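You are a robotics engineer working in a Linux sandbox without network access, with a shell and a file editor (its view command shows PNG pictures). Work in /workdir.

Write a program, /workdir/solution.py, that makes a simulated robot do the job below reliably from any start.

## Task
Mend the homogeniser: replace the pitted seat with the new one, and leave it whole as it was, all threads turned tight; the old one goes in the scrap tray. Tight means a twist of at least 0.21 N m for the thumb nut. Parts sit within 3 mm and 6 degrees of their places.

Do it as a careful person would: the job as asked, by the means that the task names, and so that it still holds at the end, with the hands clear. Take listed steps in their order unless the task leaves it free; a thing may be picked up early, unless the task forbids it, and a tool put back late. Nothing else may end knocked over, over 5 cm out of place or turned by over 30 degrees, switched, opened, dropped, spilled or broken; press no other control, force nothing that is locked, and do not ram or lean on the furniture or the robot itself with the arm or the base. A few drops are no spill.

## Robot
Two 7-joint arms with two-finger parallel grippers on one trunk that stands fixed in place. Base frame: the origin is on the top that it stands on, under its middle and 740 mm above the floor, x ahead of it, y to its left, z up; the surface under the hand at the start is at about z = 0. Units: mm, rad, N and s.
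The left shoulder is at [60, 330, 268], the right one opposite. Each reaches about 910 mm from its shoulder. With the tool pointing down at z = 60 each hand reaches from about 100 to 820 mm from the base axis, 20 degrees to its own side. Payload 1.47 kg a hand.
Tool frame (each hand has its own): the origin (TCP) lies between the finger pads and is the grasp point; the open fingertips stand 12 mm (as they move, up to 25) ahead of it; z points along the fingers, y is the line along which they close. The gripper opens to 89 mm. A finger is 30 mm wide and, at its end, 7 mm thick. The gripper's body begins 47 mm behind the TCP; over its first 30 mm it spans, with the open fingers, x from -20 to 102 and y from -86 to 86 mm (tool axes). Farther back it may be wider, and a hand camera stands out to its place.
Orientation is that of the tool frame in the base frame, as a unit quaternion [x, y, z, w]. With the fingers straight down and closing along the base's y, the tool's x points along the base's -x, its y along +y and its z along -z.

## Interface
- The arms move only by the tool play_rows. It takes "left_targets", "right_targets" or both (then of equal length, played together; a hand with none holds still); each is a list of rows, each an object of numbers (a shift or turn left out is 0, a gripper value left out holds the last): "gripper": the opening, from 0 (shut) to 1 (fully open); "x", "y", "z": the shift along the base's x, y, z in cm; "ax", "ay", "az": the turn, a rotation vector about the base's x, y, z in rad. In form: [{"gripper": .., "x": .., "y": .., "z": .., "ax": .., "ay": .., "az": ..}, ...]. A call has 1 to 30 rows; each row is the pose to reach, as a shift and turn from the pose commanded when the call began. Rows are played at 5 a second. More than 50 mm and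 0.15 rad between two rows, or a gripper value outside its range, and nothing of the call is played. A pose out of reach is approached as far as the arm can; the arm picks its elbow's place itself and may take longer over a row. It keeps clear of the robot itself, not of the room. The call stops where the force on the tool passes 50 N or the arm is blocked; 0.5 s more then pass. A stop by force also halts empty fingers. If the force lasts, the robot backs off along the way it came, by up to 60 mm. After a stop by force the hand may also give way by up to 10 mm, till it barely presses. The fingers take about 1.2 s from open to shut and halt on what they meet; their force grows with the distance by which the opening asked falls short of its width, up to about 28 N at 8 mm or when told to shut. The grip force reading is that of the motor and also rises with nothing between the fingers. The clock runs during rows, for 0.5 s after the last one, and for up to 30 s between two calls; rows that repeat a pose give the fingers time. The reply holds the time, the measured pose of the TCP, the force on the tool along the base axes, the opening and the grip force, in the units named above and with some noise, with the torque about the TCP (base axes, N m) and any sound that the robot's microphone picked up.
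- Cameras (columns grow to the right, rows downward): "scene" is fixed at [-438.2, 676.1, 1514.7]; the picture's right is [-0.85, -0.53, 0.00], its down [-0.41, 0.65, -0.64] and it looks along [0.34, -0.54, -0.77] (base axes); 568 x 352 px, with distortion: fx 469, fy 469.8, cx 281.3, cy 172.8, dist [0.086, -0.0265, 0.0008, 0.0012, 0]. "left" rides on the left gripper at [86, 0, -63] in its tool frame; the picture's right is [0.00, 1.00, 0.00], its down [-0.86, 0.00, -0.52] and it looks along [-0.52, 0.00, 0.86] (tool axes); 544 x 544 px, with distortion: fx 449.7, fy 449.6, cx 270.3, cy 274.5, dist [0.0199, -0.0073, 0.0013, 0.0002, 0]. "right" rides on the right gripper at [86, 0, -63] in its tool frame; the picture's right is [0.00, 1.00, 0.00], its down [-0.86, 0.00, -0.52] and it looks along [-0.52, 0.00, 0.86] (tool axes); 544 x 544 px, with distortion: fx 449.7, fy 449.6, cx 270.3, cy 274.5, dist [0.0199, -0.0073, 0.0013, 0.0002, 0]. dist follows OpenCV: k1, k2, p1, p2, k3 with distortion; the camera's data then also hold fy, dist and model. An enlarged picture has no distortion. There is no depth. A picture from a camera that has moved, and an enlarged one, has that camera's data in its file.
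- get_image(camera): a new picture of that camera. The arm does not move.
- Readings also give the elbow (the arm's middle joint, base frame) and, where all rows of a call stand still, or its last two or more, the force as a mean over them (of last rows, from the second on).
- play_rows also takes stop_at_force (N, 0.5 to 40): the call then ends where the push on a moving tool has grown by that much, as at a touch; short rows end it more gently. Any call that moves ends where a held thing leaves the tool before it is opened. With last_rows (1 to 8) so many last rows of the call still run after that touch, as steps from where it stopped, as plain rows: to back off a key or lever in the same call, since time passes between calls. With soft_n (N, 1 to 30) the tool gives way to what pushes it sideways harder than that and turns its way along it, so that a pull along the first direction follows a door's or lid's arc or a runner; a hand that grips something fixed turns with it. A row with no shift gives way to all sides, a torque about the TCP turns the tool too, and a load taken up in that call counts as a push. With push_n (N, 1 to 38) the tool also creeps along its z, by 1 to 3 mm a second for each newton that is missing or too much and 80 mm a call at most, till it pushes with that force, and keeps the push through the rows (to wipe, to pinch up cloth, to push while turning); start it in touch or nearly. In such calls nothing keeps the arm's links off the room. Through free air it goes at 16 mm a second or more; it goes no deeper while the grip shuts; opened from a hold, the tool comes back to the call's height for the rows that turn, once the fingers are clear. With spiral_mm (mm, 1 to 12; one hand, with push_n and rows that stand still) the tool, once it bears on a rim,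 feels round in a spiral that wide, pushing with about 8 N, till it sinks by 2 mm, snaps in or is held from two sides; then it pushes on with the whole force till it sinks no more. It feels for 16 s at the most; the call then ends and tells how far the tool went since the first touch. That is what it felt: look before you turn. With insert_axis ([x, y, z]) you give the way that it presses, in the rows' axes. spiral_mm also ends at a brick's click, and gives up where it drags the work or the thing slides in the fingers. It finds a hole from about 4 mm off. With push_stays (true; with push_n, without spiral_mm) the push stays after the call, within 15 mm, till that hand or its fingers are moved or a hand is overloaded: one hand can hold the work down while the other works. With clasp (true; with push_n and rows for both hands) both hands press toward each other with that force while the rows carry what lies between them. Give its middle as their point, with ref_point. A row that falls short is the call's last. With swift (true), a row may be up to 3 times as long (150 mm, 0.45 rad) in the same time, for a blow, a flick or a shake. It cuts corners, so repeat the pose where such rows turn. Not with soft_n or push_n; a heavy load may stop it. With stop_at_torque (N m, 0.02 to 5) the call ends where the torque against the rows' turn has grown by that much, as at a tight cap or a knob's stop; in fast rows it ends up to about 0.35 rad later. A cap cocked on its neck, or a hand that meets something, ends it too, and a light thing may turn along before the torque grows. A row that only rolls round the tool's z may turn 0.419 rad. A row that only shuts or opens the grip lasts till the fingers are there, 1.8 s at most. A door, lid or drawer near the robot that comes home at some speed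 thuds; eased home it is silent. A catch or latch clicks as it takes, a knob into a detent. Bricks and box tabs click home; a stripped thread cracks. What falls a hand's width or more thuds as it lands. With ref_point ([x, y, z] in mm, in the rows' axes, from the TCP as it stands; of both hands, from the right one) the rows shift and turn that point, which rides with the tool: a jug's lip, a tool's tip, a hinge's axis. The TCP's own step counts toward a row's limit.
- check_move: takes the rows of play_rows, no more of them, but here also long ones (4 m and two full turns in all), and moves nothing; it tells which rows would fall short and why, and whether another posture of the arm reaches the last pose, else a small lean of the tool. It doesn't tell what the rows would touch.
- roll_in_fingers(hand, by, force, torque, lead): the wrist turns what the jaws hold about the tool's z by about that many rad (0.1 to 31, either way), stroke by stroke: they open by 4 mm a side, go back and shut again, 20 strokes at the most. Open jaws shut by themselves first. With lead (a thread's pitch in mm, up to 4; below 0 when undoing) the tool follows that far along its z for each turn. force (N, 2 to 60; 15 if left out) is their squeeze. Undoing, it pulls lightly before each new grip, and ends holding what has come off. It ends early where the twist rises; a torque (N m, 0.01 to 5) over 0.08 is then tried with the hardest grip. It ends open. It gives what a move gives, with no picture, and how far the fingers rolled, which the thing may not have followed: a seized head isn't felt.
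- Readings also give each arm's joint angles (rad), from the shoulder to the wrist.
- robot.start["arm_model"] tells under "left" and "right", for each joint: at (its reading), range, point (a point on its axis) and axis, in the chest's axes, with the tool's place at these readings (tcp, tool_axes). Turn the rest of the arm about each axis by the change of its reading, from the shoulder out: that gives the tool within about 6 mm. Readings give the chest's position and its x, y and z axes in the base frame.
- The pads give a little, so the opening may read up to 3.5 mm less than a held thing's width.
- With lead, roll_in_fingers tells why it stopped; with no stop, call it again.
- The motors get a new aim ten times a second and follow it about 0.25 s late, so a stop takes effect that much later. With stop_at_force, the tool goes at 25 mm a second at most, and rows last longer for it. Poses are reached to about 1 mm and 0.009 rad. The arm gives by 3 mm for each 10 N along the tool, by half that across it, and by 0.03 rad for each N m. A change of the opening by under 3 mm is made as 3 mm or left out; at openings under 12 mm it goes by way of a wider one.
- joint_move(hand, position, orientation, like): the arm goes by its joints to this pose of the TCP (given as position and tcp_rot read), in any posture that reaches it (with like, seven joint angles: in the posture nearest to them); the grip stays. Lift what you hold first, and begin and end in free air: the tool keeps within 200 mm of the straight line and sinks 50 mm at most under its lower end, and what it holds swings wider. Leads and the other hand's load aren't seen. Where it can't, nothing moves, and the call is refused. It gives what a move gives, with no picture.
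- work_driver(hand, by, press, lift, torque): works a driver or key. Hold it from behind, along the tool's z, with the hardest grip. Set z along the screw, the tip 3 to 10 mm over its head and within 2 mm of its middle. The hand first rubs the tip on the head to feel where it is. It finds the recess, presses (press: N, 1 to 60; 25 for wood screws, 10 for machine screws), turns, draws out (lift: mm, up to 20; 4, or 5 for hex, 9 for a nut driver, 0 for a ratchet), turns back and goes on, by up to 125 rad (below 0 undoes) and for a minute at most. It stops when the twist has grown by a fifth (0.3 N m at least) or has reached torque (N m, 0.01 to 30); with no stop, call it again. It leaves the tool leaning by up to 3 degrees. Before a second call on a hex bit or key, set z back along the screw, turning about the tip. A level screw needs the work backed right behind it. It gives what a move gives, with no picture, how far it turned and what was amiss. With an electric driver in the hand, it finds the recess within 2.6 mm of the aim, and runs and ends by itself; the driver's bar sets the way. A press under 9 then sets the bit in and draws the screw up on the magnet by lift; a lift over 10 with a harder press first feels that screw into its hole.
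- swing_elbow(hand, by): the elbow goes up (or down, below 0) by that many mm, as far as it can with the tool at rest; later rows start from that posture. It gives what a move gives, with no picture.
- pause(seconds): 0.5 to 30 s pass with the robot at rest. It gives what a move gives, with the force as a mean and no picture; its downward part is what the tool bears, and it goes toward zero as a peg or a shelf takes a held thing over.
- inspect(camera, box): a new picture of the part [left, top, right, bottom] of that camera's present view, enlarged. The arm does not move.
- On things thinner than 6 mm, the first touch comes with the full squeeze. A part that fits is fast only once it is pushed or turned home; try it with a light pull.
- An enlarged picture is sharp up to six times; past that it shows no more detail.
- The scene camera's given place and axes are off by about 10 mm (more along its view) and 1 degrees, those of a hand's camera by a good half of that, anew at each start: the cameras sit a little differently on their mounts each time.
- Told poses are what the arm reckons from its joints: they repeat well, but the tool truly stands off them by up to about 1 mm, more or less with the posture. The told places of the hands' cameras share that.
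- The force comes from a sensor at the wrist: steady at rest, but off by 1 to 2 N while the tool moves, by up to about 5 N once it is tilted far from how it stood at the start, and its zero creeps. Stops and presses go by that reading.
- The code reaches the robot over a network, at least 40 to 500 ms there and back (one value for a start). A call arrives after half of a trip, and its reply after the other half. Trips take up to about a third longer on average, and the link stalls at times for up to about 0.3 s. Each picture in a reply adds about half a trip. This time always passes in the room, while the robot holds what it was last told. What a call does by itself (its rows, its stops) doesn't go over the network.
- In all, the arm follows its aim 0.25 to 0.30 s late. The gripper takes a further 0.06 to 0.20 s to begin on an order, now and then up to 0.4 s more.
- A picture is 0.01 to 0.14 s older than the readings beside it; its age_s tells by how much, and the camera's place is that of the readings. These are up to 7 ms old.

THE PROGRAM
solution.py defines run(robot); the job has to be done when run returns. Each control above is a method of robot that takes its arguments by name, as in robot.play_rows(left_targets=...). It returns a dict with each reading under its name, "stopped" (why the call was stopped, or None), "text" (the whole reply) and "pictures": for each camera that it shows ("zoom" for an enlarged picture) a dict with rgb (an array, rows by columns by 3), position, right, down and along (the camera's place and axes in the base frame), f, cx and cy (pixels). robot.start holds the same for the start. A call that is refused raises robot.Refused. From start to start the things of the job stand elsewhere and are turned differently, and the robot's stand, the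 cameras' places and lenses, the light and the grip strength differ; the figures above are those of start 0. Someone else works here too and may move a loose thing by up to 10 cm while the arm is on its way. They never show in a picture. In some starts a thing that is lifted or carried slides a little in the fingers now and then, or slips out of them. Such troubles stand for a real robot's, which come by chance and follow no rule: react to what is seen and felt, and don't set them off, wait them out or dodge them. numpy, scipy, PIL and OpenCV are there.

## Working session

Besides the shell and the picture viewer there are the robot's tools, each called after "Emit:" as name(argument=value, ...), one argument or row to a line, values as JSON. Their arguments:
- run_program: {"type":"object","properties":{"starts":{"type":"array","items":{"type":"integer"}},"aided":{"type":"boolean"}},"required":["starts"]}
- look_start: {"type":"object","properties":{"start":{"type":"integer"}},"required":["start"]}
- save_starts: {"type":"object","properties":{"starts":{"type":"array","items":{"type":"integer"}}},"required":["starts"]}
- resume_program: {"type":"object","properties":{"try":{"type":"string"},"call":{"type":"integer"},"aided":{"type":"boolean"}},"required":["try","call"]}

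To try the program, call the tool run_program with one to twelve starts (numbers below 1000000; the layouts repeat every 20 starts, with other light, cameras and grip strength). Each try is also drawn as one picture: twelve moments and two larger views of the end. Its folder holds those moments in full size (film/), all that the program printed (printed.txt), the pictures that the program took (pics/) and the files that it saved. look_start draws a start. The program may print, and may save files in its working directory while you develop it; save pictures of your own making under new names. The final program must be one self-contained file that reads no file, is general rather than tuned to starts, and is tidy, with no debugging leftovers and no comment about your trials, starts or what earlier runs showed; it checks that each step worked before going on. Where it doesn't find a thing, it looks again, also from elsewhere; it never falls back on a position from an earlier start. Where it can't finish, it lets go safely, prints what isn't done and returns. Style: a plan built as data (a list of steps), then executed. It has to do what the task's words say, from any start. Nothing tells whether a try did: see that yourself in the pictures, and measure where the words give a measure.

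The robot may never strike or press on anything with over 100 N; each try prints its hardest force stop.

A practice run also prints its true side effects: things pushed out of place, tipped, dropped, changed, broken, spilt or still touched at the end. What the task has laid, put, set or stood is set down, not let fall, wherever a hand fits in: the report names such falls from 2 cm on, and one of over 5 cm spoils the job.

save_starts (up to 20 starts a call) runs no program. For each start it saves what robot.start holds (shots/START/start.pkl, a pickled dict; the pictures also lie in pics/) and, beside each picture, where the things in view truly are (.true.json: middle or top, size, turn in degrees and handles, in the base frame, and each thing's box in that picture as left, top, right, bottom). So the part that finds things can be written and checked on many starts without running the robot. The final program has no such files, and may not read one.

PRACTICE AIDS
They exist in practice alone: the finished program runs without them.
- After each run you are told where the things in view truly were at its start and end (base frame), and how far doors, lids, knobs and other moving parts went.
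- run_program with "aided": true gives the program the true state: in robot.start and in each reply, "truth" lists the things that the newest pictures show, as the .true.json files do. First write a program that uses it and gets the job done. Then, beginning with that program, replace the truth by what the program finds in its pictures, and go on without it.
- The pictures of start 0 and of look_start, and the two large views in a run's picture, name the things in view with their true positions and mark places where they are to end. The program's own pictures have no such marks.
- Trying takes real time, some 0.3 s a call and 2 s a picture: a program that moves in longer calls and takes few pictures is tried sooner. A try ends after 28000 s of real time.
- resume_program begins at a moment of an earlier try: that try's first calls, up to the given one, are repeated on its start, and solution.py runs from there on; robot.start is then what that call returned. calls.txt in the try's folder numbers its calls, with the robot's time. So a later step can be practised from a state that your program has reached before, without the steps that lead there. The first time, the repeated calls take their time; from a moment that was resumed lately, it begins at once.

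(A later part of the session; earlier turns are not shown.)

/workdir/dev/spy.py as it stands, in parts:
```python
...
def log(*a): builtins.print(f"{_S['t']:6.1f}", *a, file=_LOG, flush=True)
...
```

```bash
cd /workdir && cat > dev/lg.sh <<'E'
#!/bin/bash
# lg.sh RUN pattern before after
grep -v "state at\|  look " /workdir/runs/$1/log.txt | grep -m${5:-1} -B$3 -A$4 "$2" | sed 's/the force on the tool changed by as much as was asked.*/TOUCH/; s/stopped in row/row/; s/ (\(left\|right\) hand)//; s/true yaw/ty/; s/ hand out of reach, approached as far as the arm can//' | tr -s ' ' | cut -c1-${W:-200}
E
chmod +x dev/lg.sh; dev/lg.sh 018_start1 "PRINT fit guide" 9 8; echo; dev/lg.sh 018_start15 "PRINT fit second" 10 6; echo; dev/lg.sh 018_start15 "PRINT fit first" 5 2; echo; dev/lg.sh 018_start9 "STEP run_down second" 0 400 | grep "see second\|STEP\|row\|PRINT" | cut -c1-170 | head -40; grep -c SPIRAL runs/018_*/log.txt;  grep -c swin runs/018_*/log.txt
```

```text
 584.7 #302 l play23 [298.1,-115.8,165.6] h-74 F[0.9,-0.3,-1.6] Tz0.0 g37.9 J[30,12,34,115,-8,55,-6] 
 584.7 see block 0.89 (298.0,-115.4,0.0 y-74.2 t0.0) err [-0. -0.4 -0.5] ty -74.0 tilt 0 
 584.7 see guide 0.96 (297.7,-115.2,127.0 y-74.0 t0.2) err [-0.3 0.8 -1. ] ty -74.0 tilt 0 HELD
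 586.3 #304 l play1 [298.9,-116.0,165.8] h-74 F[0.8,-0.5,-1.7] Tz0.0 g37.9 J[30,13,34,114,-8,55,-6] 
 588.8 #305 l play26 [298.4,-115.7,137.5] h-74 F[0.9,-0.3,-1.7] Tz0.01 g37.9 J[31,15,33,117,-10,51,-5] row 9: TOUCH
 612.0 SPIRAL
 612.0 #306 l play1 [297.2,-114.6,66.9] h-76 F[1.0,-5.6,4.3] Tz1.06 g38.4 J[32,23,30,120,-16,41,-3] ['the left tool went since the first touch: [-1.4, 1.2, -0.6]']
 613.7 #307 l play1 [296.8,-114.2,66.8] h-76 F[0.9,-0.7,0.5] Tz0.01 g55.6 J[32,23,30,120,-16,41,-3] 
 615.2 #308 l play4 [296.8,-112.1,102.9] h-78 F[0.9,-0.7,0.5] Tz0.0 g55.6 J[30,18,33,119,-13,46,-7] 
 615.2 PRINT fit guide: the left hand could not go on (out of reach)
 615.2 STEP free_hand cpu 27
 616.3 #309 l play1 [296.7,-112.3,103.8] h-78 F[0.8,-0.6,0.5] Tz0.0 g67.6 J[30,18,33,119,-13,46,-7] 
 618.6 #310 l play8 [296.6,-111.6,190.4] h-78 F[0.9,-0.7,0.3] Tz0.01 g67.6 J[28,10,35,113,-6,59,-12] 
 618.6 STEP fit guide cpu 27
 625.6 #312 l play30 [322.8,462.8,360.4] h-17 F[0.9,-0.7,0.3] Tz0.0 g67.6 J[-4,-37,-16,126,-9,90,-33] 
 628.0 #313 l play8 [329.8,620.1,400.7] h0 F[0.9,-0.7,0.5] Tz0.01 g67.6 J[-9,-17,-31,103,-8,92,-39] 
 634.3 #315 r play27 [297.5,-115.7,189.6] h106 F[-0.5,0.5,-0.2] Tz-0.01 g55.6 J[37,-27,5,149,2,58,-66] 
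 634.3 see block 0.86 (297.4,-114.9,0.0 y-74.0 t0.0) err [ 0.4 -0.9 -0.5] ty -74.0 tilt 0 

 663.9 #349 r play6 [219.9,1.0,57.4] h74 F[-0.3,0.2,0.5] Tz-0.02 g28.8 J[29,0,35,150,1,30,-11] 
 669.4 #351 r play22 [140.3,101.4,155.7] h60 F[0.0,0.4,0.7] Tz-0.01 g28.8 J[40,-1,39,130,0,50,19] 
 669.4 see block 0.83 (159.7,134.8,0.0 y60.2 t0.0) err [-0.3 -0.2 -0.5] ty -120.0 tilt 0 
 669.4 see second nut 0.90 (139.5,100.3,128.0 y60.3 t0.8) err [-0.6 -0.8 -0.5] ty -13.0 tilt 1 HELD
 671.0 #353 r play1 [140.7,102.4,155.3] h60 F[-0.3,-0.1,0.5] Tz-0.02 g28.8 J[40,0,39,130,0,51,19] 
 672.6 #354 r play5 [140.6,102.1,147.1] h60 F[-0.5,-0.1,0.3] Tz-0.02 g28.8 J[40,1,39,130,-1,50,20] row 4: TOUCH
 690.4 SPIRAL
 690.4 #355 r play1 [139.2,98.8,140.2] h57 F[4.8,12.9,5.2] Tz-0.03 g28.1 J[40,0,39,133,0,46,22] ['the right tool went since the first touch: [-1.6, -2.9, -0.1]']
 692.2 #356 r play1 [139.2,99.0,140.1] h57 F[0.1,0.1,0.9] Tz-0.01 g46.7 J[40,0,39,133,0,46,22] 
 693.9 #357 r play4 [136.2,90.8,174.2] h57 F[0.1,0.0,0.5] Tz-0.02 g46.7 J[40,-5,39,131,4,54,19] 
 693.9 PRINT fit second nut: the right hand could not go on (out of reach)
 693.9 STEP free_hand cpu 30
 695.3 #358 r play1 [135.6,91.5,174.1] h57 F[-0.1,0.1,0.8] Tz-0.02 g58.9 J[40,-5,39,130,4,54,20] 
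 696.5 #359 r play2 [136.2,91.0,190.3] h57 F[-0.2,0.0,0.7] Tz-0.02 g58.9 J[40,-7,38,129,5,57,19] 
 696.5 STEP fit second nut cpu 30
 698.2 #361 r play3 [159.8,135.8,190.2] h60 F[-0.2,0.2,0.5] Tz-0.02 g46.7 J[40,5,39,119,-4,58,20] 
 698.2 see block 0.89 (158.2,133.4,0.0 y60.2 t0.0) err [-0.8 0.4 -0.5] ty -120.0 tilt 0 

 721.0 #376 r play5 [178.9,168.4,147.4] h-30 F[-0.9,-0.8,0.8] Tz-0.02 g27.6 J[59,14,18,114,-5,52,110] row 5: TOUCH
 738.8 SPIRAL
 738.8 #377 r play1 [179.9,167.1,140.0] h-30 F[-0.1,1.0,9.7] Tz0.0 g27.6 J[59,14,19,116,-5,50,110] ['the right tool went since the first touch: [1.0, -0.5, -0.9]']
 740.6 #378 r play1 [179.9,167.1,139.9] h-30 F[0.0,0.1,0.7] Tz-0.02 g46.7 J[59,14,19,116,-5,50,110] 
 742.2 #379 r play4 [178.7,164.8,172.9] h-30 F[0.0,0.1,0.6] Tz-0.02 g46.7 J[58,11,19,114,-4,56,109] 
 742.2 PRINT fit first nut: the right hand could not go on (out of reach)
 742.2 STEP free_hand cpu 31
 743.6 #380 r play1 [178.6,164.4,172.5] h-30 F[-0.2,0.5,0.5] Tz-0.02 g58.9 J[58,11,19,114,-4,56,109] 

 952.1 STEP run_down second nut cpu 34
 970.0 see second nut 0.66 (254.4,-278.5,113.2 y87.4 t0.0) err [ 0.4 1.5 -0.3] ty 54.0 tilt 0 
1067.1 #515 l play8 [254.9,-278.5,133.8] h-125 F[1.3,-0.2,0.1] Tz-0.03 g29.9 J[42,47,46,77,-34,69,-35] row 8: the torque grew by the amount asked; the commanded pose is n
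1072.8 see second nut 0.75 (254.7,-278.8,107.8 y87.5 t0.0) err [0.7 1.2 1.3] ty 10.0 tilt 0 
1086.9 #526 l play7 [254.7,-278.8,134.9] h15 F[-1.5,0.4,0.9] Tz-0.08 g28.1 J[57,40,22,78,-16,65,96] row 3: the torque grew by the amount asked; the commanded pose is n 
1097.2 see second nut 0.76 (255.1,-278.6,107.6 y87.6 t0.0) err [1.1 1.4 1.1] ty -8.0 tilt 0 
1111.4 #538 l play6 [255.0,-279.0,135.0] h7 F[-0.6,0.1,1.3] Tz-0.1 g27.5 J[58,40,21,78,-15,64,87] row 3: the torque grew by the amount asked; the commanded pose is n 
1121.4 see second nut 0.65 (255.2,-278.7,107.4 y87.6 t0.0) err [1.2 1.3 0.9] ty -15.0 tilt 0 
1135.4 #550 l play8 [255.1,-278.6,134.7] h24 F[0.2,-0.2,0.0] Tz-0.09 g29.3 J[61,39,16,78,-11,64,103] row 3: the torque grew by the amount asked; the commanded pose is n 
1146.1 see second nut 0.66 (255.0,-278.5,107.4 y87.4 t0.0) err [1. 1.5 0.9] ty -33.0 tilt 0 
1160.5 #562 l play8 [255.5,-278.4,134.8] h25 F[0.9,-0.5,0.4] Tz-0.11 g27.5 J[63,39,13,79,-9,63,102] row 3: the torque grew by the amount asked; the commanded pose is n 
1162.0 PRINT run down second nut: the second nut does not run down its thread
1162.0 STEP free_hand cpu 37
1165.4 STEP run_down second nut cpu 37
1174.4 see second nut 0.71 (255.1,-278.6,107.3 y87.6 t0.0) err [1.1 1.4 0.8] ty -43.0 tilt 0 
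1188.5 #576 l play7 [255.9,-278.2,134.8] h33 F[1.0,0.2,0.1] Tz-0.08 g28.7 J[67,38,8,79,-5,63,108] row 2: the torque grew by the amount asked; the commanded pose is n 
1199.6 see second nut 0.75 (254.8,-278.6,107.0 y87.5 t0.0) err [0.8 1.4 0.5] ty -40.0 tilt 0 
1213.5 #588 l play5 [255.1,-278.8,134.2] h7 F[0.1,-1.1,0.0] Tz-0.1 g29.6 J[65,38,10,79,-7,63,83] row 2: the torque grew by the amount asked; the commanded pose is n 
1223.9 see second nut 0.72 (254.3,-278.5,106.8 y87.4 t0.0) err [0.3 1.5 0.3] ty -45.0 tilt 0 
1237.8 #600 l play8 [254.3,-278.8,133.5] h31 F[0.4,-0.1,0.0] Tz-0.1 g29.6 J[69,38,4,79,-3,63,105] row 2: the torque grew by the amount asked; the commanded pose is n 
1248.9 see second nut 0.77 (255.0,-278.5,107.2 y87.4 t0.0) err [1. 1.5 0.7] ty -53.0 tilt 0 
1262.8 #612 l play7 [254.3,-278.9,134.3] h28 F[-0.7,-1.4,-0.3] Tz-0.09 g29.3 J[70,38,3,79,-2,63,101] row 2: the torque grew by the amount asked; the commanded pose is n 
1273.5 see second nut 0.73 (254.7,-278.5,106.9 y87.5 t0.0) err [0.7 1.5 0.4] ty -49.0 tilt 0 
1287.4 #624 l play5 [254.8,-278.8,133.9] h-0 F[1.2,-0.6,-0.1] Tz-0.08 g29.6 J[67,38,7,79,-4,63,74] row 2: the torque grew by the amount asked; the commanded pose is n 
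1288.9 PRINT run down second nut: the second nut does not run down its thread
1288.9 STEP free_hand cpu 40
1292.3 STEP run_down second nut cpu 40
1299.2 see second nut 0.77 (254.7,-278.8,107.9 y87.5 t0.0) err [0.7 1.2 1.4] ty -55.0 tilt 0 
1313.1 #637 l play8 [254.6,-278.8,134.6] h37 F[-0.6,0.4,0.1] Tz-0.09 g29.6 J[72,38,0,79,0,63,109] row 2: the torque grew by the amount asked; the commanded pose is n 
1324.6 see second nut 0.73 (255.2,-278.6,107.5 y87.5 t0.0) err [1.2 1.4 1. ] ty -58.0 tilt 0 
1338.5 #649 l play6 [256.3,-278.9,134.9] h0 F[0.6,0.4,0.4] Tz-0.15 g27.5 J[70,38,3,78,-2,64,73] row 3: the torque grew by the amount asked; the commanded pose is n 
1347.2 see second nut 0.72 (254.9,-278.6,106.8 y87.5 t0.0) err [0.9 1.4 0.3] ty -67.0 tilt 0 
1361.1 #660 l play4 [255.7,-278.9,135.1] h-4 F[0.2,-0.5,1.0] Tz-0.18 g28.1 J[68,39,5,78,-3,64,69] row 2: the torque grew by the amount asked; the commanded pose is n 
1369.8 see second nut 0.71 (255.0,-279.0,106.5 y87.5 t0.0) err [1. 1. 0.] ty -73.0 tilt 0 
1369.8 STEP tighten second nut cpu 42
1372.2 see second nut 0.71 (254.8,-278.5,107.1 y87.5 t0.0) err [0.8 1.5 0.6] ty -73.0 tilt 0 
1414.4 STEP tighten first nut cpu 43
1451.8 STEP tighten second nut cpu 43
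1458.9 see second nut 0.74 (254.6,-278.6,106.9 y87.4 t0.0) err [0.6 1.4 0.4] ty -110.0 tilt 0 
1481.0 STEP inspect yoke first nut second nut cpu 44
runs/018_start1/log.txt:4
runs/018_start15/log.txt:5
runs/018_start17/log.txt:4
runs/018_start2/log.txt:5
runs/018_start3/log.txt:1
runs/018_start9/log.txt:2
runs/018_start1/log.txt:0
runs/018_start15/log.txt:4
runs/018_start17/log.txt:2
runs/018_start2/log.txt:0
runs/018_start3/log.txt:0
runs/018_start9/log.txt:4
```

```bash
cd /workdir; ls; ls dev src runs; wc -l src/*; cat src/0_head.py src/1_geometry.py src/2_vision.py
```

```text
__pycache__
dev
last.sh
mont.py
pics
runs
shots
solution.py
src
start0
summ.py
dev:
build.sh
dims.py
e1.py
e2.py
e3.py
e4.py
e5.py
e6.py
e7.py
e8.py
ed.py
final.py
head.py
lg.sh
lib0.py
off.py
old_vision.py
resume.py
show.py
spy.py
t1.py
t10.py
t11.py
t12.py
t13.py
t14.py
t15.py
t2.py
t3.py
t4.py
t5.py
t6.py
t7.py
t8.py
t9.py
view.py

runs:
002_start19
003_start6
004_start6
005_start6
006_start6
007_start6
008_start6
009_start10
009_start12
009_start14
009_start15
009_start17
009_start3
009_start5
009_start9
010_start1
010_start16
010_start2
010_start6
011_start1
011_start16
011_start2
011_start6
012_start1
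012_start6
013_start16
013_start17
014_start14
014_start16
014_start17
014_start9
015_start14
015_start16
015_start17
015_start9
016_start17
017_start1
017_start15
017_start17
017_start2
017_start3
017_start9
018_start1
018_start15
018_start17
018_start2
018_start3
018_start9

src:
0_head.py
1_geometry.py
2_vision.py
3_things.py
4_scene.py
5_hand.py
6_job.py
7_plan.py
   18 src/0_head.py
  217 src/1_geometry.py
  193 src/2_vision.py
   81 src/3_things.py
  147 src/4_scene.py
  151 src/5_hand.py
  409 src/6_job.py
   50 src/7_plan.py
 1266 total
"""Mends the homogeniser: takes it apart, swaps the pitted seat for the new one and builds it up again.

Things are found by drawing models of their edges onto the pictures of the hand cameras. The job is the list
PLAN at the end of this file. Each step looks before it acts, checks what it did, and is tried again if needed.
Lengths are in mm and angles in degrees, unless a name says otherwise; a pose is a 4 x 4 matrix.
"""
import itertools

import cv2
import numpy as np
from scipy import ndimage, optimize
from scipy.spatial.transform import Rotation


class Trouble(Exception):
    """A step did not go as it should."""


# ------------------------------------------------------------------------------------------------ geometry

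inverse = np.linalg.inv


def frame(position=(0, 0, 0), rotation=None):
    pose = np.eye(4)
    pose[:3, 3] = position
    if rotation is not None:
        pose[:3, :3] = rotation.as_matrix()
    return pose


def shift(x=0.0, y=0.0, z=0.0):
    return frame((x, y, z))


def spin(axis, degrees):
    return frame(rotation=Rotation.from_euler(axis, degrees, degrees=True))


def upright(x, y, z, yaw):
    return shift(x, y, z) @ spin("z", yaw)


def pointing_down(x, y, z, yaw, pitch=0.0):
    """A pose of the tool with its camera on the side that the yaw names; a pitch raises that side."""
    return upright(x, y, z, yaw) @ spin("x", 180) @ spin("y", pitch)


def at_height(pose, z):
    return shift(z=z - pose[2, 3]) @ pose


def turned(pose, degrees):
    """The pose turned about the vertical through its origin."""
    return upright(*pose[:3, 3], degrees) @ shift(*-pose[:3, 3]) @ pose


def nudge(step):
    """The pose for a shift and a rotation vector (rad)."""
    return frame(step[:3], Rotation.from_rotvec(step[3:]))


def step_between(start, end):
    """The shift and the rotation vector (rad), in the base's axes, that lead from one pose to the other."""
    return np.r_[end[:3, 3] - start[:3, 3], Rotation.from_matrix(end[:3, :3] @ start[:3, :3].T).as_rotvec()]


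def stepped(pose, step):
    return frame(pose[:3, 3] + step[:3], Rotation.from_rotvec(step[3:]) * Rotation.from_matrix(pose[:3, :3]))


def line(start, end, mm, radians=0.1):
    """Poses from start (left out) to end, no farther apart than given."""
    step = step_between(start, end)
    count = int(np.ceil(max(np.linalg.norm(step[:3]) / mm, np.linalg.norm(step[3:]) / radians, 0.5)))
    return [stepped(start, step * k / count) for k in range(1, count + 1)]


def apply(pose, points):
    return np.asarray(points, float) @ pose[:3, :3].T + pose[:3, 3]


def wrap(degrees):
    return (degrees + 180.0) % 360.0 - 180.0


def yaw_of(pose):
    return np.degrees(np.arctan2(pose[1, 0], pose[0, 0]))


def heading_of(tool):
    """The side on which a tool has its camera, whatever its pitch."""
    return np.degrees(np.arctan2(tool[0, 1], -tool[1, 1]))


def tilt_of(pose):
    return np.degrees(np.arccos(np.clip(pose[2, 2], -1, 1)))


def apart(one, other):
    """The level distance between two poses."""
    return np.linalg.norm(one[:2, 3] - other[:2, 3])


def unit(vectors):
    return vectors / np.maximum(np.linalg.norm(vectors, axis=-1, keepdims=True), 1e-9)


def grid(half, step, heights=(0,)):
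    """Shifts that cover a square round the origin, at each of the heights."""
    across = np.arange(-(half // step), half // step + 1) * step
    return np.array(list(itertools.product(across, across, heights)), float)


# ------------------------------------------------------------------------------------------------ shapes
# A shape lists its edges as points with tangents, and tells which points it hides from an eye.
# Its weight says how much its edges count when a model is drawn onto a picture.

def slab_crossing(low, high, start, step):
    step = np.where(np.abs(step) < 1e-9, 1e-9, step)
    a, b = (low - start) / step, (high - start) / step
    return np.minimum(a, b), np.maximum(a, b)


def round_edge(x, z, radius, spacing):
    angle = np.linspace(0, 2 * np.pi, max(16, int(2 * np.pi * radius / spacing)), endpoint=False)
    c, s = np.cos(angle), np.sin(angle)
    return np.c_[x + radius * c, radius * s, z + 0 * c], np.c_[-s, c, 0 * c]


def straight_edge(start, end, spacing):
    start, end = np.asarray(start, float), np.asarray(end, float)
    count = max(2, int(np.linalg.norm(end - start) / spacing))
    share = (np.arange(count) + 0.5)[:, None] / count
    return start + share * (end - start), np.tile(unit(end - start), (count, 1))


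class Box:
    def __init__(self, length, width, foot, top, x=0.0, y=0.0, weight=1.0):
        self.low = np.array([x - length / 2, y - width / 2, foot])
        self.high = np.array([x + length / 2, y + width / 2, top])
        self.weight = weight

    def edges(self, eye, spacing):
        lines = []
        for axis, *others in ((0, 1, 2), (1, 0, 2), (2, 0, 1)):
            for ends in itertools.product((self.low, self.high), repeat=2):
                start, end = self.low.copy(), self.high.copy()
                for k, corner in zip(others, ends):
                    start[k] = end[k] = corner[k]
                lines.append(straight_edge(start, end, 2 * spacing))
        return lines

    def hides(self, points, eye):
        near, far = slab_crossing(self.low + 0.15, self.high - 0.15, points, eye - points)
        return np.maximum(near.max(1), 0) < np.minimum(far.min(1), 1)


class Round:
    """A cylinder along z, with a chamfer round its top."""

    def __init__(self, radius, foot, top, x=0.0, chamfer=0.0, weight=1.0):
        self.radius, self.foot, self.top, self.chamfer, self.weight = radius, foot, top, chamfer, weight
        self.centre = np.array([x, 0.0])

    def edges(self, eye, spacing):
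        lines = [round_edge(self.centre[0], self.foot, self.radius, spacing),
                 round_edge(self.centre[0], self.top, self.radius - self.chamfer, spacing)]
        towards = eye[:2] - self.centre
        reach = np.linalg.norm(towards)
        if reach > 1.2 * self.radius:
            for side in (-1, 1):
                angle = np.arctan2(towards[1], towards[0]) + side * np.arccos(self.radius / reach)
                x, y = self.centre + self.radius * np.array([np.cos(angle), np.sin(angle)])
                lines.append(straight_edge((x, y, self.foot), (x, y, self.top - self.chamfer), spacing))
        return lines

    def hides(self, points, eye):
        start, step = points[:, :2] - self.centre, (eye - points)[:, :2]
        a, b = np.maximum((step ** 2).sum(1), 1e-9), (start * step).sum(1)
        square = b ** 2 - a * ((start ** 2).sum(1) - (self.radius - 0.15) ** 2)
        root = np.sqrt(np.maximum(square, 0))
        near, far = slab_crossing(self.foot + 0.15, self.top - 0.15, points[:, 2], eye[2] - points[:, 2])
        near, far = np.maximum(near, (-b - root) / a), np.minimum(far, (root - b) / a)
        return (square > 0) & (np.maximum(near, 0) < np.minimum(far, 1))


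class Hole:
    """The mouth of a hole in a face at the given height."""

    def __init__(self, radius, height, x=0.0, weight=1.0):
        self.radius, self.height, self.x, self.weight = radius, height, x, weight

    def edges(self, eye, spacing):
        return [round_edge(self.x, self.height, self.radius, spacing / 2)]

    def hides(self, points, eye):
        return np.zeros(len(points), bool)


class Rim(Hole):
    """The straight sides of an open tray's rim."""

    def __init__(self, length, width, height, corner, weight=1.0):
        self.half, self.height, self.corner, self.weight = np.array([length, width]) / 2, height, corner, weight

    def edges(self, eye, spacing):
        (x, y), z, corner = self.half, self.height, self.corner
        return [straight_edge(*ends, 2 * spacing) for side in (-1, 1) for ends in (
            ((corner - x, side * y, z), (x - corner, side * y, z)),
            ((side * x, corner - y, z), (side * x, y - corner, z)))]


class Placed:
    """A shape at a pose."""

    def __init__(self, shape, pose, weight=1.0):
        self.shape, self.pose, self.back, self.weight = shape, pose, inverse(pose), weight * shape.weight

    def edges(self, eye, spacing):
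        return [(apply(self.pose, points), tangents @ self.pose[:3, :3].T)
                for points, tangents in self.shape.edges(apply(self.back, eye), spacing)]

    def hides(self, points, eye):
        return self.shape.hides(apply(self.back, points), apply(self.back, eye))


def hidden(shapes, points, eye):
    return np.any([np.zeros(len(points), bool)] + [shape.hides(points, eye) for shape in shapes], axis=0)


def points_on(shapes, spacing=3.0):
    return np.vstack([points for shape in shapes for points, _ in shape.edges(np.zeros(3), spacing)])


# ------------------------------------------------------------------------------------------------ seeing

# The least and the most of log(red / green), log(blue / green) and log(brightness), against the bare bench.
COLOURS = {
    "bench": ((-0.035, -0.035, -0.45), (0.035, 0.035, 0.35)),
    "red": ((0.65, -0.6, -2.0), (2.5, 0.3, 0.6)),
    "green": ((-2.5, -1.2, -1.5), (-0.35, -0.25, 0.6)),
    "tan": ((0.06, -0.7, -1.5), (0.3, -0.13, 0.8)),
    "rust": ((0.2, -1.2, -2.2), (0.65, -0.25, 0.5)),
    "blue": ((-1.2, 0.2, -2.5), (0.1, 1.8, 0.6)),
    "black": ((-0.2, -0.2, -4.0), (0.2, 0.2, -0.15)),
    "steel": ((-0.3, -0.22, -1.3), (0.15, 0.2, 2.0)),
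}
EDGE_CONTRAST = 0.3     # the step in tone that counts as half an edge
MODEL_ERROR = 0.5       # by which a true edge may stand off its model


def camera_pose(picture):
    axes = np.array([picture["right"], picture["down"], picture["along"]], float).T
    return frame(picture["position"], Rotation.from_matrix(axes))


class View:
    """A picture, the true pose of its camera, the shapes that stand before it, and the bench's colour in it.

    Its grain tells for each pixel how clearly an edge runs there, by a vector at twice its normal's angle.
    """

    def __init__(self, picture, pose, screens=(), white=None):
        self.rgb = np.asarray(picture["rgb"], np.float32)
        self.pose, self.eye, self.screens = pose, pose[:3, 3], screens
        self.focal = np.array([picture["f"], picture.get("fy", picture["f"])])
        self.centre = np.array([picture["cx"], picture["cy"]])
        self.distortion = np.asarray(picture.get("dist", np.zeros(5)), float)
        self.tones = cv2.GaussianBlur(np.sqrt(self.rgb + 12), (0, 0), 0.8)
        self.levels = np.log(cv2.GaussianBlur(self.rgb, (0, 0), 2) + 4)
        slope = np.hypot(*np.gradient(self.levels[..., 1]))
        self.plain = cv2.GaussianBlur(slope, (0, 0), 2) < 0.012
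        self.white = self.bench_colour() if white is None else white
        dx, dy = (cv2.Sobel(self.tones, cv2.CV_32F, *order, scale=0.125) for order in ((1, 0), (0, 1)))
        xx, yy, xy = (dx * dx).sum(2), (dy * dy).sum(2), (dx * dy).sum(2)
        self.grain = np.dstack([xx - yy, 2 * xy]) / (xx + yy + EDGE_CONTRAST ** 2)[..., None]

    def project(self, points):
        local = (np.asarray(points, float) - self.eye) @ self.pose[:3, :3]
        depth = np.maximum(local[..., 2], 1.0)
        x, y = np.clip(local[..., 0] / depth, -1.5, 1.5), np.clip(local[..., 1] / depth, -1.5, 1.5)
        k1, k2, p1, p2, k3 = self.distortion
        square = x * x + y * y
        radial = 1 + square * (k1 + square * (k2 + square * k3))
        bent = np.stack([x * radial + 2 * p1 * x * y + p2 * (square + 2 * x * x),
                         y * radial + 2 * p2 * x * y + p1 * (square + 2 * y * y)], -1)
        return bent * self.focal + self.centre

    def contains(self, pixels):
        return ((pixels >= 3) & (pixels <= np.array(self.rgb.shape[1::-1]) - 4)).all(-1)

    def shows(self, points, others=()):
        return self.contains(self.project(points)) & ~hidden([*self.screens, *others], points, self.eye)

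    def pick(self, image, points):
        """What the image holds in the pixels that show the points."""
        pixels = np.clip(np.rint(self.project(points)), 0, np.array(self.rgb.shape[1::-1]) - 1).astype(int)
        return image[pixels[..., 1], pixels[..., 0]]

    def bench_colour(self):
        """The colour of the plain patch that covers the most ground in front of the robot."""
        patches, _ = ndimage.label(ndimage.binary_opening(self.plain, iterations=4))
        ground = grid(380, 8) * (0.45, 1, 0) + (270, 0, 0)
        found = self.pick(patches, ground[self.shows(ground)])
        return np.median(self.levels[patches == np.bincount(found[found > 0], minlength=2).argmax()], axis=0)

    def coloured(self, colour):
        red, green, blue = np.moveaxis(self.levels - self.white, 2, 0)
        low, high = COLOURS[colour]
        hue = np.dstack([red - green, blue - green, green])
        return ((hue > low) & (hue < high)).all(2)

    def bare(self):
        return ndimage.binary_opening(self.coloured("bench") & self.plain, iterations=6)

    def outline(self, shapes, pose):
        """The edges of a body that face this view: their points, their normals in the picture and their weights."""
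        eye = apply(inverse(pose), self.eye)
        parts = [(points, tangents, np.full(len(points), shape.weight))
                 for shape in shapes if shape.weight for points, tangents in shape.edges(eye, 1.0)]
        points, tangents, weights = (np.concatenate(column) for column in zip(*parts))
        keep = ~hidden(shapes, points, eye)
        points, ahead = apply(pose, points[keep]), apply(pose, (points + 0.1 * tangents)[keep])
        along = unit(self.project(ahead) - self.project(points))
        return points, np.c_[-along[:, 1], along[:, 0]], weights[keep]

    def nearest_edges(self, pixels, normals, reach):
        """For each pixel, how far along its normal the best edge lies, and how clear that is (0 to 1)."""
        offsets = np.arange(-np.ceil(reach) - 1.5, np.ceil(reach) + 1.6, 0.5)
        across = pixels[:, None] + offsets[None, :, None] * normals[:, None]
        sideways = np.c_[normals[:, 1], -normals[:, 0]][:, None]
        profile = sum(sample(self.tones, across + k * sideways) for k in (-1.2, 0, 1.2)) / 3
        slope = np.linalg.norm(profile[:, 2:] - profile[:, :-2], axis=2)
        before, here, after, offsets = slope[:, :-2], slope[:, 1:-1], slope[:, 2:], offsets[2:-2]
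        clear = here / (here + EDGE_CONTRAST)
        merit = ((here >= before) & (here > after)) * clear * np.exp(-(offsets / reach) ** 2)
        rows, best = np.arange(len(pixels)), merit.argmax(1)
        before, here, after = before[rows, best], here[rows, best], after[rows, best]
        fine = 0.25 * (after - before) / np.maximum(2 * here - before - after, 1e-6)
        misses = offsets[best] + np.clip(fine, -0.25, 0.25)
        grain = unit(sample(self.grain, (pixels + misses[:, None] * normals)[None])[0])
        aligned = np.clip(((grain * doubled(normals)).sum(1) - 0.4) / 0.4, 0, 1)
        return misses, clear[rows, best] * (merit[rows, best] > 0) * aligned


def doubled(normals):
    x, y = normals.T
    return np.c_[x * x - y * y, 2 * x * y]


def sample(image, pixels):
    pixels = pixels.astype(np.float32)
    return cv2.remap(image, pixels[..., 0], pixels[..., 1], cv2.INTER_LINEAR, borderMode=cv2.BORDER_REPLICATE)


def search(view, shapes, poses, shifts, blur, others=(), count=3):
    """Slides a body, in each of the poses, by all the shifts and returns the few best placings."""
    grain, found = cv2.GaussianBlur(view.grain, (0, 0), blur), []
    for pose, first in itertools.product(poses, range(0, len(shifts), 1500)):
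        some = shifts[first:first + 1500]
        middle = some.mean(0)
        points, normals, weights = view.outline(shapes, shift(*middle) @ pose)
        open_to_view = np.flatnonzero(~hidden(others, points, view.eye))
        if len(open_to_view) < 12:
            continue
        few = open_to_view[np.linspace(0, len(open_to_view) - 1, min(len(open_to_view), 160)).astype(int)]
        wanted = doubled(normals[few]) * weights[few, None] / weights[few].sum()
        pixels = view.project(points[few][None] + (some - middle)[:, None])
        scores = np.einsum("spk,pk->s", sample(grain, pixels) * view.contains(pixels)[..., None], wanted)
        found += [(scores[k], shift(*some[k]) @ pose) for k in np.argsort(-scores)[:30]]
    best, probe = [], np.array([[0, 0, 0], [20, 0, 0], [0, 0, 20]])
    for _, pose in sorted(found, key=lambda item: -item[0]):
        if len(best) < count and all(np.abs(apply(pose, probe) - apply(other, probe)).max() > 5 for other in best):
            best.append(pose)
    return best


def fit(view, shapes, pose, leeway, others=(), reach=5.0, axes=np.eye(4)):
    """Draws a body's edges onto those in the view, from up to reach pixels off.

    The leeway tells how far the pose may go along and about the given axes; a 0 keeps that part as it is.
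    Returns the pose and the share of its edges that the view bears out.
    """
    stiffness = 1 / np.maximum(np.r_[leeway[:3], np.radians(leeway[3:])], 1e-6) ** 2
    slack = max(1.0, MODEL_ERROR * view.focal[0] / np.linalg.norm(pose[:3, 3] - view.eye))
    gone, support = np.zeros(6), 0.0
    for near in np.r_[np.geomspace(reach, 1.5 * slack, 6), 1.5 * slack]:
        points, normals, weights = view.outline(shapes, pose)
        shown, whole = view.shows(points, others), weights.sum()
        if shown.sum() < 12:
            return pose, 0.0
        points, normals, weights = points[shown], normals[shown], weights[shown]
        pivot = shift(*pose[:3, 3] - axes[:3, 3]) @ axes
        pixels, local = view.project(points), apply(inverse(pivot), points)
        slopes = np.transpose([((view.project(apply(pivot @ nudge(1e-4 * axis), local)) - pixels) * normals).sum(1)
                               for axis in np.eye(6)]) * 1e4
        misses, clear = view.nearest_edges(pixels, normals, near)
        step = np.zeros(6)
        for _ in range(8):
            heed = slopes.T * weights * clear ** 2 / (1 + ((misses - slopes @ step) / max(0.5, near / 3)) ** 2)
            step = np.linalg.solve(heed @ slopes + np.diag(stiffness), heed @ misses - stiffness * gone)
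        gone += step
        pose = pivot @ nudge(step) @ inverse(pivot) @ pose
        borne = np.minimum(clear / 0.5, 1) * (np.abs(misses - slopes @ step) < slack)
        support = borne @ weights / max(weights.sum(), 0.35 * whole)
    return pose, support


def hand_eye(sightings, points, guess):
    """From pairs of a camera's pose and the pose at which it saw an upright body on the bench, works out
    the change of the camera's pose on its mount, and the body's pose, with which they all agree."""

    def unpack(values):
        return nudge(values[:6]), guess @ upright(values[6], values[7], 0, values[8])

    def image(camera, pose):
        local = apply(inverse(camera) @ pose, points)
        return 450 * local[:, :2] / local[:, 2:]

    def misses(values):
        change, pose = unpack(values)
        pixels = [image(camera @ change, pose) - image(camera, seen) for camera, seen in sightings]
        return np.r_[np.ravel(pixels) / np.sqrt(len(points)), values[:3] / 20, values[3:6] / 0.04]

    return unpack(optimize.least_squares(misses, np.zeros(9), x_scale=[1] * 3 + [0.01] * 3 + [1] * 3).x)
```

```bash
cd /workdir; cat src/3_things.py src/4_scene.py
```

```text
# ------------------------------------------------------------------------------------------------ things

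STUD_TOP = 121.0        # heights on the block count from the bench
THREAD_START = 113.5    # where a nut's foot rests before the thread takes it
PITCH = 1.25
TRAY_FLOOR = 4.0


class Thing:
    """What is known of a thing. Its frame has the origin in the middle of its foot and x along its length.

    width is what the fingers span, grasp the height of the TCP over its foot. It belongs on its base at the
    pose home, and gets there by sliding down as far as slide.
    """

    def __init__(self, name, shapes, colour, width=0.0, grasp=130.0, base=None, home=None, slide=0.0):
        self.name, self.shapes, self.colour, self.width, self.grasp = name, shapes, colour, width, grasp
        self.base, self.home, self.slide = base, home, slide
        self.on, self.offset = base, home       # the thing or hand that bears it, and its pose there
        self.points = points_on(shapes)
        self.middle = (self.points.min(0) + self.points.max(0)) / 2
        self.core = self.middle + 0.7 * (self.points - self.middle)
        self.radius = np.linalg.norm(self.points[:, :2], axis=1).max()
        self.round = not any(isinstance(shape, Box) for shape in shapes)

    @property
    def pose(self):
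        return self.offset if self.on is None else self.on.pose @ self.offset

    @property
    def place(self):
        return self.base.pose @ self.home

    @property
    def fitted(self):
        """Whether it is on its base, though maybe not right down."""
        return self.base is not None and self.on is self.base

    def put(self, pose, on=None):
        self.on, self.offset = on, pose if on is None else inverse(on.pose) @ pose

    def chain(self):
        """The things that bear it, from the lowest up, and itself."""
        return (self.on.chain() if isinstance(self.on, Thing) else []) + [self]

    def is_home(self):
        """Whether it sits within 3 mm and 6 degrees of its place; it cannot lie deeper than that."""
        off = inverse(self.place) @ self.pose
        askew = 0 if self.round else abs(wrap(2 * yaw_of(off))) / 2
        return self.fitted and np.linalg.norm((*off[:2, 3], max(off[2, 3], 0))) < 3 and max(tilt_of(off), askew) < 6


def make_things():
    ends = (-40, 40)
    tray = [Rim(130, 110, 17, 8), Box(126, 106, 0, TRAY_FLOOR, weight=0),
            *(Box(128, 3, 0, 17, y=y, weight=0) for y in (-52.5, 52.5)),
            *(Box(3, 108, 0, 17, x=x, weight=0) for x in (-62.5, 62.5))]
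    seat = [Round(12, 0, 17, weight=0.4), Hole(12, 17, weight=0.3), Hole(11, 18, weight=0.3), Hole(3, 18), Hole(3, 0)]
    nut = [Round(8, 0, 5.5), Round(14.4, 5.5, 17), Hole(4.2, 17), Hole(4.2, 0)]
    block = Thing("block", [Box(170, 120, 0, 8.5), Box(111.6, 60, 8.5, 29.6),
                            *(Round(3.9, 30, 100, x, weight=0.5) for x in ends),
                            *(Round(3.9, 100, STUD_TOP, x, chamfer=1) for x in ends)], "steel")
    guide = Thing("guide", [Box(106, 38, 0, 28), *(Hole(5, z, x) for x in ends for z in (0, 28))], "tan",
                  38, 37.5, block, shift(z=30), 91)
    plunger = Thing("plunger", [Round(6, 0, 20), Round(13, 20, 28), Round(4.3, 28, 70, chamfer=1.3)], "steel",
                    8, 78, guide, shift(z=12), 16)
    things = {thing.name: thing for thing in (
        block, guide, plunger,
        Thing("spring", [Round(10.6, 2, 22), Hole(6, 22)], "blue", 21, 32, plunger, shift(z=28), 42),
        Thing("yoke", [Box(106, 26, 0, 12), *(Hole(5, z, x) for x in (0, *ends) for z in (0, 12))], "steel",
              26, 26.5, block, shift(z=94), 27),
        Thing("first nut", nut, "black", 29, 27.5, block, shift(40, 0, 106), 15),
        Thing("second nut", nut, "black", 29, 27.5, block, shift(-40, 0, 106), 15),
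        Thing("pitted seat", seat, "rust", 24, 32.5, block, shift(z=24), 6),
        Thing("new seat", seat, "steel", 24, 32.5, block, shift(z=24), 6),
        Thing("scrap tray", tray, "red"),
        Thing("spares tray", tray, "green"))}
    things["new seat"].on, things["new seat"].offset = things["spares tray"], shift(z=TRAY_FLOOR)
    return things


# ------------------------------------------------------------------------------------------------ the scene

SURE = 0.45     # the least score for which a thing counts as seen


class Scene:
    """Where the things are believed to be, and the ways to check that against a view."""

    def __init__(self):
        self.things, self.bench = make_things(), Bench()
        self.trays = [self.things["scrap tray"], self.things["spares tray"]]
        self.dead_ends = []     # places where a closer look did not bear out a find

    def known(self):
        return [thing for thing in self.things.values() if thing.chain()[0].offset is not None]

    def load(self, thing):
        """The thing and all that it bears."""
        return [other for other in self.things.values() if thing in other.chain()]

    def besides(self, thing):
        return [other for other in self.known() if thing not in other.chain()]

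    def whole(self, thing):
        """The shapes of the thing and of all that it bears, in its frame."""
        return thing.shapes + [Placed(shape, other.offset) for other in self.things.values() if other.on is thing
                               for shape in self.whole(other)]

    def tray_at(self, pose):
        return next((tray for tray in self.trays if tray.offset is not None
                     and (np.abs(inverse(tray.pose) @ pose)[:2, 3] < (61, 51)).all()), None)

    def recognise(self, view, thing, poses, shifts, leeway, blur=1.5, axes=np.eye(4), with_load=False):
        """The best fit to the thing's edges and colour near any of the poses, and its score (0 to 1)."""
        shapes = self.whole(thing) if with_load else thing.shapes
        others = [Placed(shape, other.pose) for other in (self.besides(thing) if with_load else self.known())
                  if other is not thing for shape in other.shapes]
        coloured, best = view.coloured(thing.colour), (None, 0.0)
        for pose in search(view, shapes, poses, shifts, blur, others):
            pose, support = fit(view, shapes, pose, leeway, others, 2 + 2 * blur, axes)
            core = apply(pose, thing.core)
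            core = core[view.shows(core, others)]
            share = view.pick(coloured, core).sum() / max(len(core), 1)
            best = max(best, (pose, support * min(1.0, share / 0.5)), key=lambda item: item[1])
        return best

    def confirm(self, view, thing):
        """Looks for the thing close to where it is believed to be, and notes its pose if it is there."""
        turns, axes = (0,) if thing.round else (0, -3, 3), np.eye(4)
        if isinstance(thing.on, Hand):
            axes, middle = thing.on.pose, shift(*thing.middle)
            poses = [thing.pose @ middle @ spin("y", pitch) @ inverse(middle) for pitch in (0, -5, 5, -10, 10)]
            shifts = apply(axes, grid(8, 1, (-0.6, 0.6))[:, (0, 2, 1)]) - axes[:3, 3]
            leeway = (3, 1, 1, 0, 0.5, 0) if thing.round else (3, 1, 1, 0, 2, 0.5)
        elif thing.fitted:
            poses = [thing.place @ shift(z=z) for z in np.arange(0, thing.slide + 3, 6)]
            axes, shifts = spin("z", yaw_of(view.pose)), grid(0, 1, range(-3, 3))
            leeway = (1, 0.1, 3, 0, 0, 0) if thing.round else (1, 1, 3, 1, 1, 1)
        else:
            poses, shifts = [turned(thing.pose, turn) for turn in turns], grid(10, 1)
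            leeway = (3, 3, 0, 0, 0, max(turns))
        pose, score = self.recognise(view, thing, poses, shifts, leeway, axes=axes)
        if score > SURE:
            thing.put(pose, thing.on)
        return score > SURE

    def discover(self, views, thing):
        """Looks for the thing all over the views, and notes the likeliest pose, if there is any."""
        ground = self.bench.heights(self.besides(thing))
        step = 6 if thing.radius > 70 else 3
        before = 0 if thing.offset is None else yaw_of(thing.pose)
        poses = [spin("z", before + turn) for turn in ((0,) if thing.round else range(-90, 90, 6))]
        taken = self.dead_ends + [other.pose for other in self.besides(thing) if other not in self.trays]
        finds = [(None, 0.0)]
        for view in views:
            spots = grid(500, step) + (*view.eye[:2], 0)
            likely = ndimage.binary_closing(view.coloured(thing.colour) & ~view.bare(), iterations=2 * step)
            spots = spots[view.pick(likely, spots + thing.middle) & view.shows(spots + thing.middle)]
            for pose in taken:
                spots = spots[np.linalg.norm(spots[:, :2] - pose[:2, 3], axis=1) > 15]
            leeway = (8, 8, 0, 0, 0, 0 if thing.round else 5)
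            if thing.base:
                spots[:, 2] = ground[tuple(self.bench.index(spots).T)]
                spots = spots[spots[:, 2] < STUD_TOP]
            else:
                leeway = (8, 8, 5, 0.5, 0.5, 5)
            finds.append(self.recognise(view, thing, poses, spots, leeway, step / 2, with_load=True))
        pose, score = max(finds, key=lambda item: item[1])
        if score > SURE:
            if thing.base:
                thing.put(pose, self.tray_at(pose))
            else:
                thing.put(upright(*pose[:2, 3], 0, yaw_of(pose)))
        return score > SURE


class Bench:
    """A map of the bench from above. Whatever has not been seen to be bare counts as tall."""

    CELL = 4.0
    TALL = 270.0
    ROBOT = ((0, 0, 68), (60, 330, 130), (60, -330, 130))   # x, y and radius of the post and of the arms' feet

    def __init__(self):
        x, y = np.meshgrid(np.arange(-300, 900, self.CELL), np.arange(-1000, 1000, self.CELL), indexing="ij")
        self.cells = np.dstack([x, y, 0 * x])
        self.bare = np.zeros(x.shape, bool)

    def index(self, points):
        cells = np.rint((points[..., :2] - self.cells[0, 0, :2]) / self.CELL)
        return np.clip(cells, 0, np.array(self.bare.shape) - 1).astype(np.int32)

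    def under(self, points):
        corners = cv2.convexHull(np.ascontiguousarray(self.index(points)[:, ::-1]))
        return cv2.fillConvexPoly(np.zeros(self.bare.shape, np.uint8), corners, 1) > 0

    def learn(self, views, things):
        """Notes what the views show to be bare; the known things and their shadows stand on bare bench, too."""
        cells = self.cells.reshape(-1, 3)
        for view in views:
            self.bare |= (view.shows(cells) & view.pick(view.bare(), cells)).reshape(self.bare.shape)
        for thing in things:
            self.bare |= ndimage.distance_transform_edt(~self.under(apply(thing.pose, thing.points))) * self.CELL < 40
        self.bare = ~ndimage.binary_opening(~self.bare, iterations=3, border_value=1)
        for *middle, radius in self.ROBOT:
            self.bare &= np.linalg.norm(self.cells[..., :2] - middle, axis=2) > radius

    def heights(self, things, margin=0.0):
        """How high things stand in each cell, or within the margin of it."""
        ground = np.where(self.bare, 0, self.TALL)
        for thing in things:
            for shape in thing.shapes:
                points = apply(thing.pose, points_on([shape], 10))
                ground = np.maximum(ground, self.under(points) * points[:, 2].max())
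        return ndimage.maximum_filter(ground, 2 * int(margin / self.CELL) + 1)

    def lowest(self, ground, body, pose):
        """The height of the pose at which the body (points in its frame) would touch down."""
        points = apply(pose, body)
        return pose[2, 3] + (ground[tuple(self.index(points).T)] - points[:, 2]).max()

    def spots(self, things, room):
        """Places with so much bare bench round them."""
        free = ndimage.distance_transform_edt(self.heights(things) == 0) * self.CELL > room
        return self.cells[::5, ::5][free[::5, ::5]]
```

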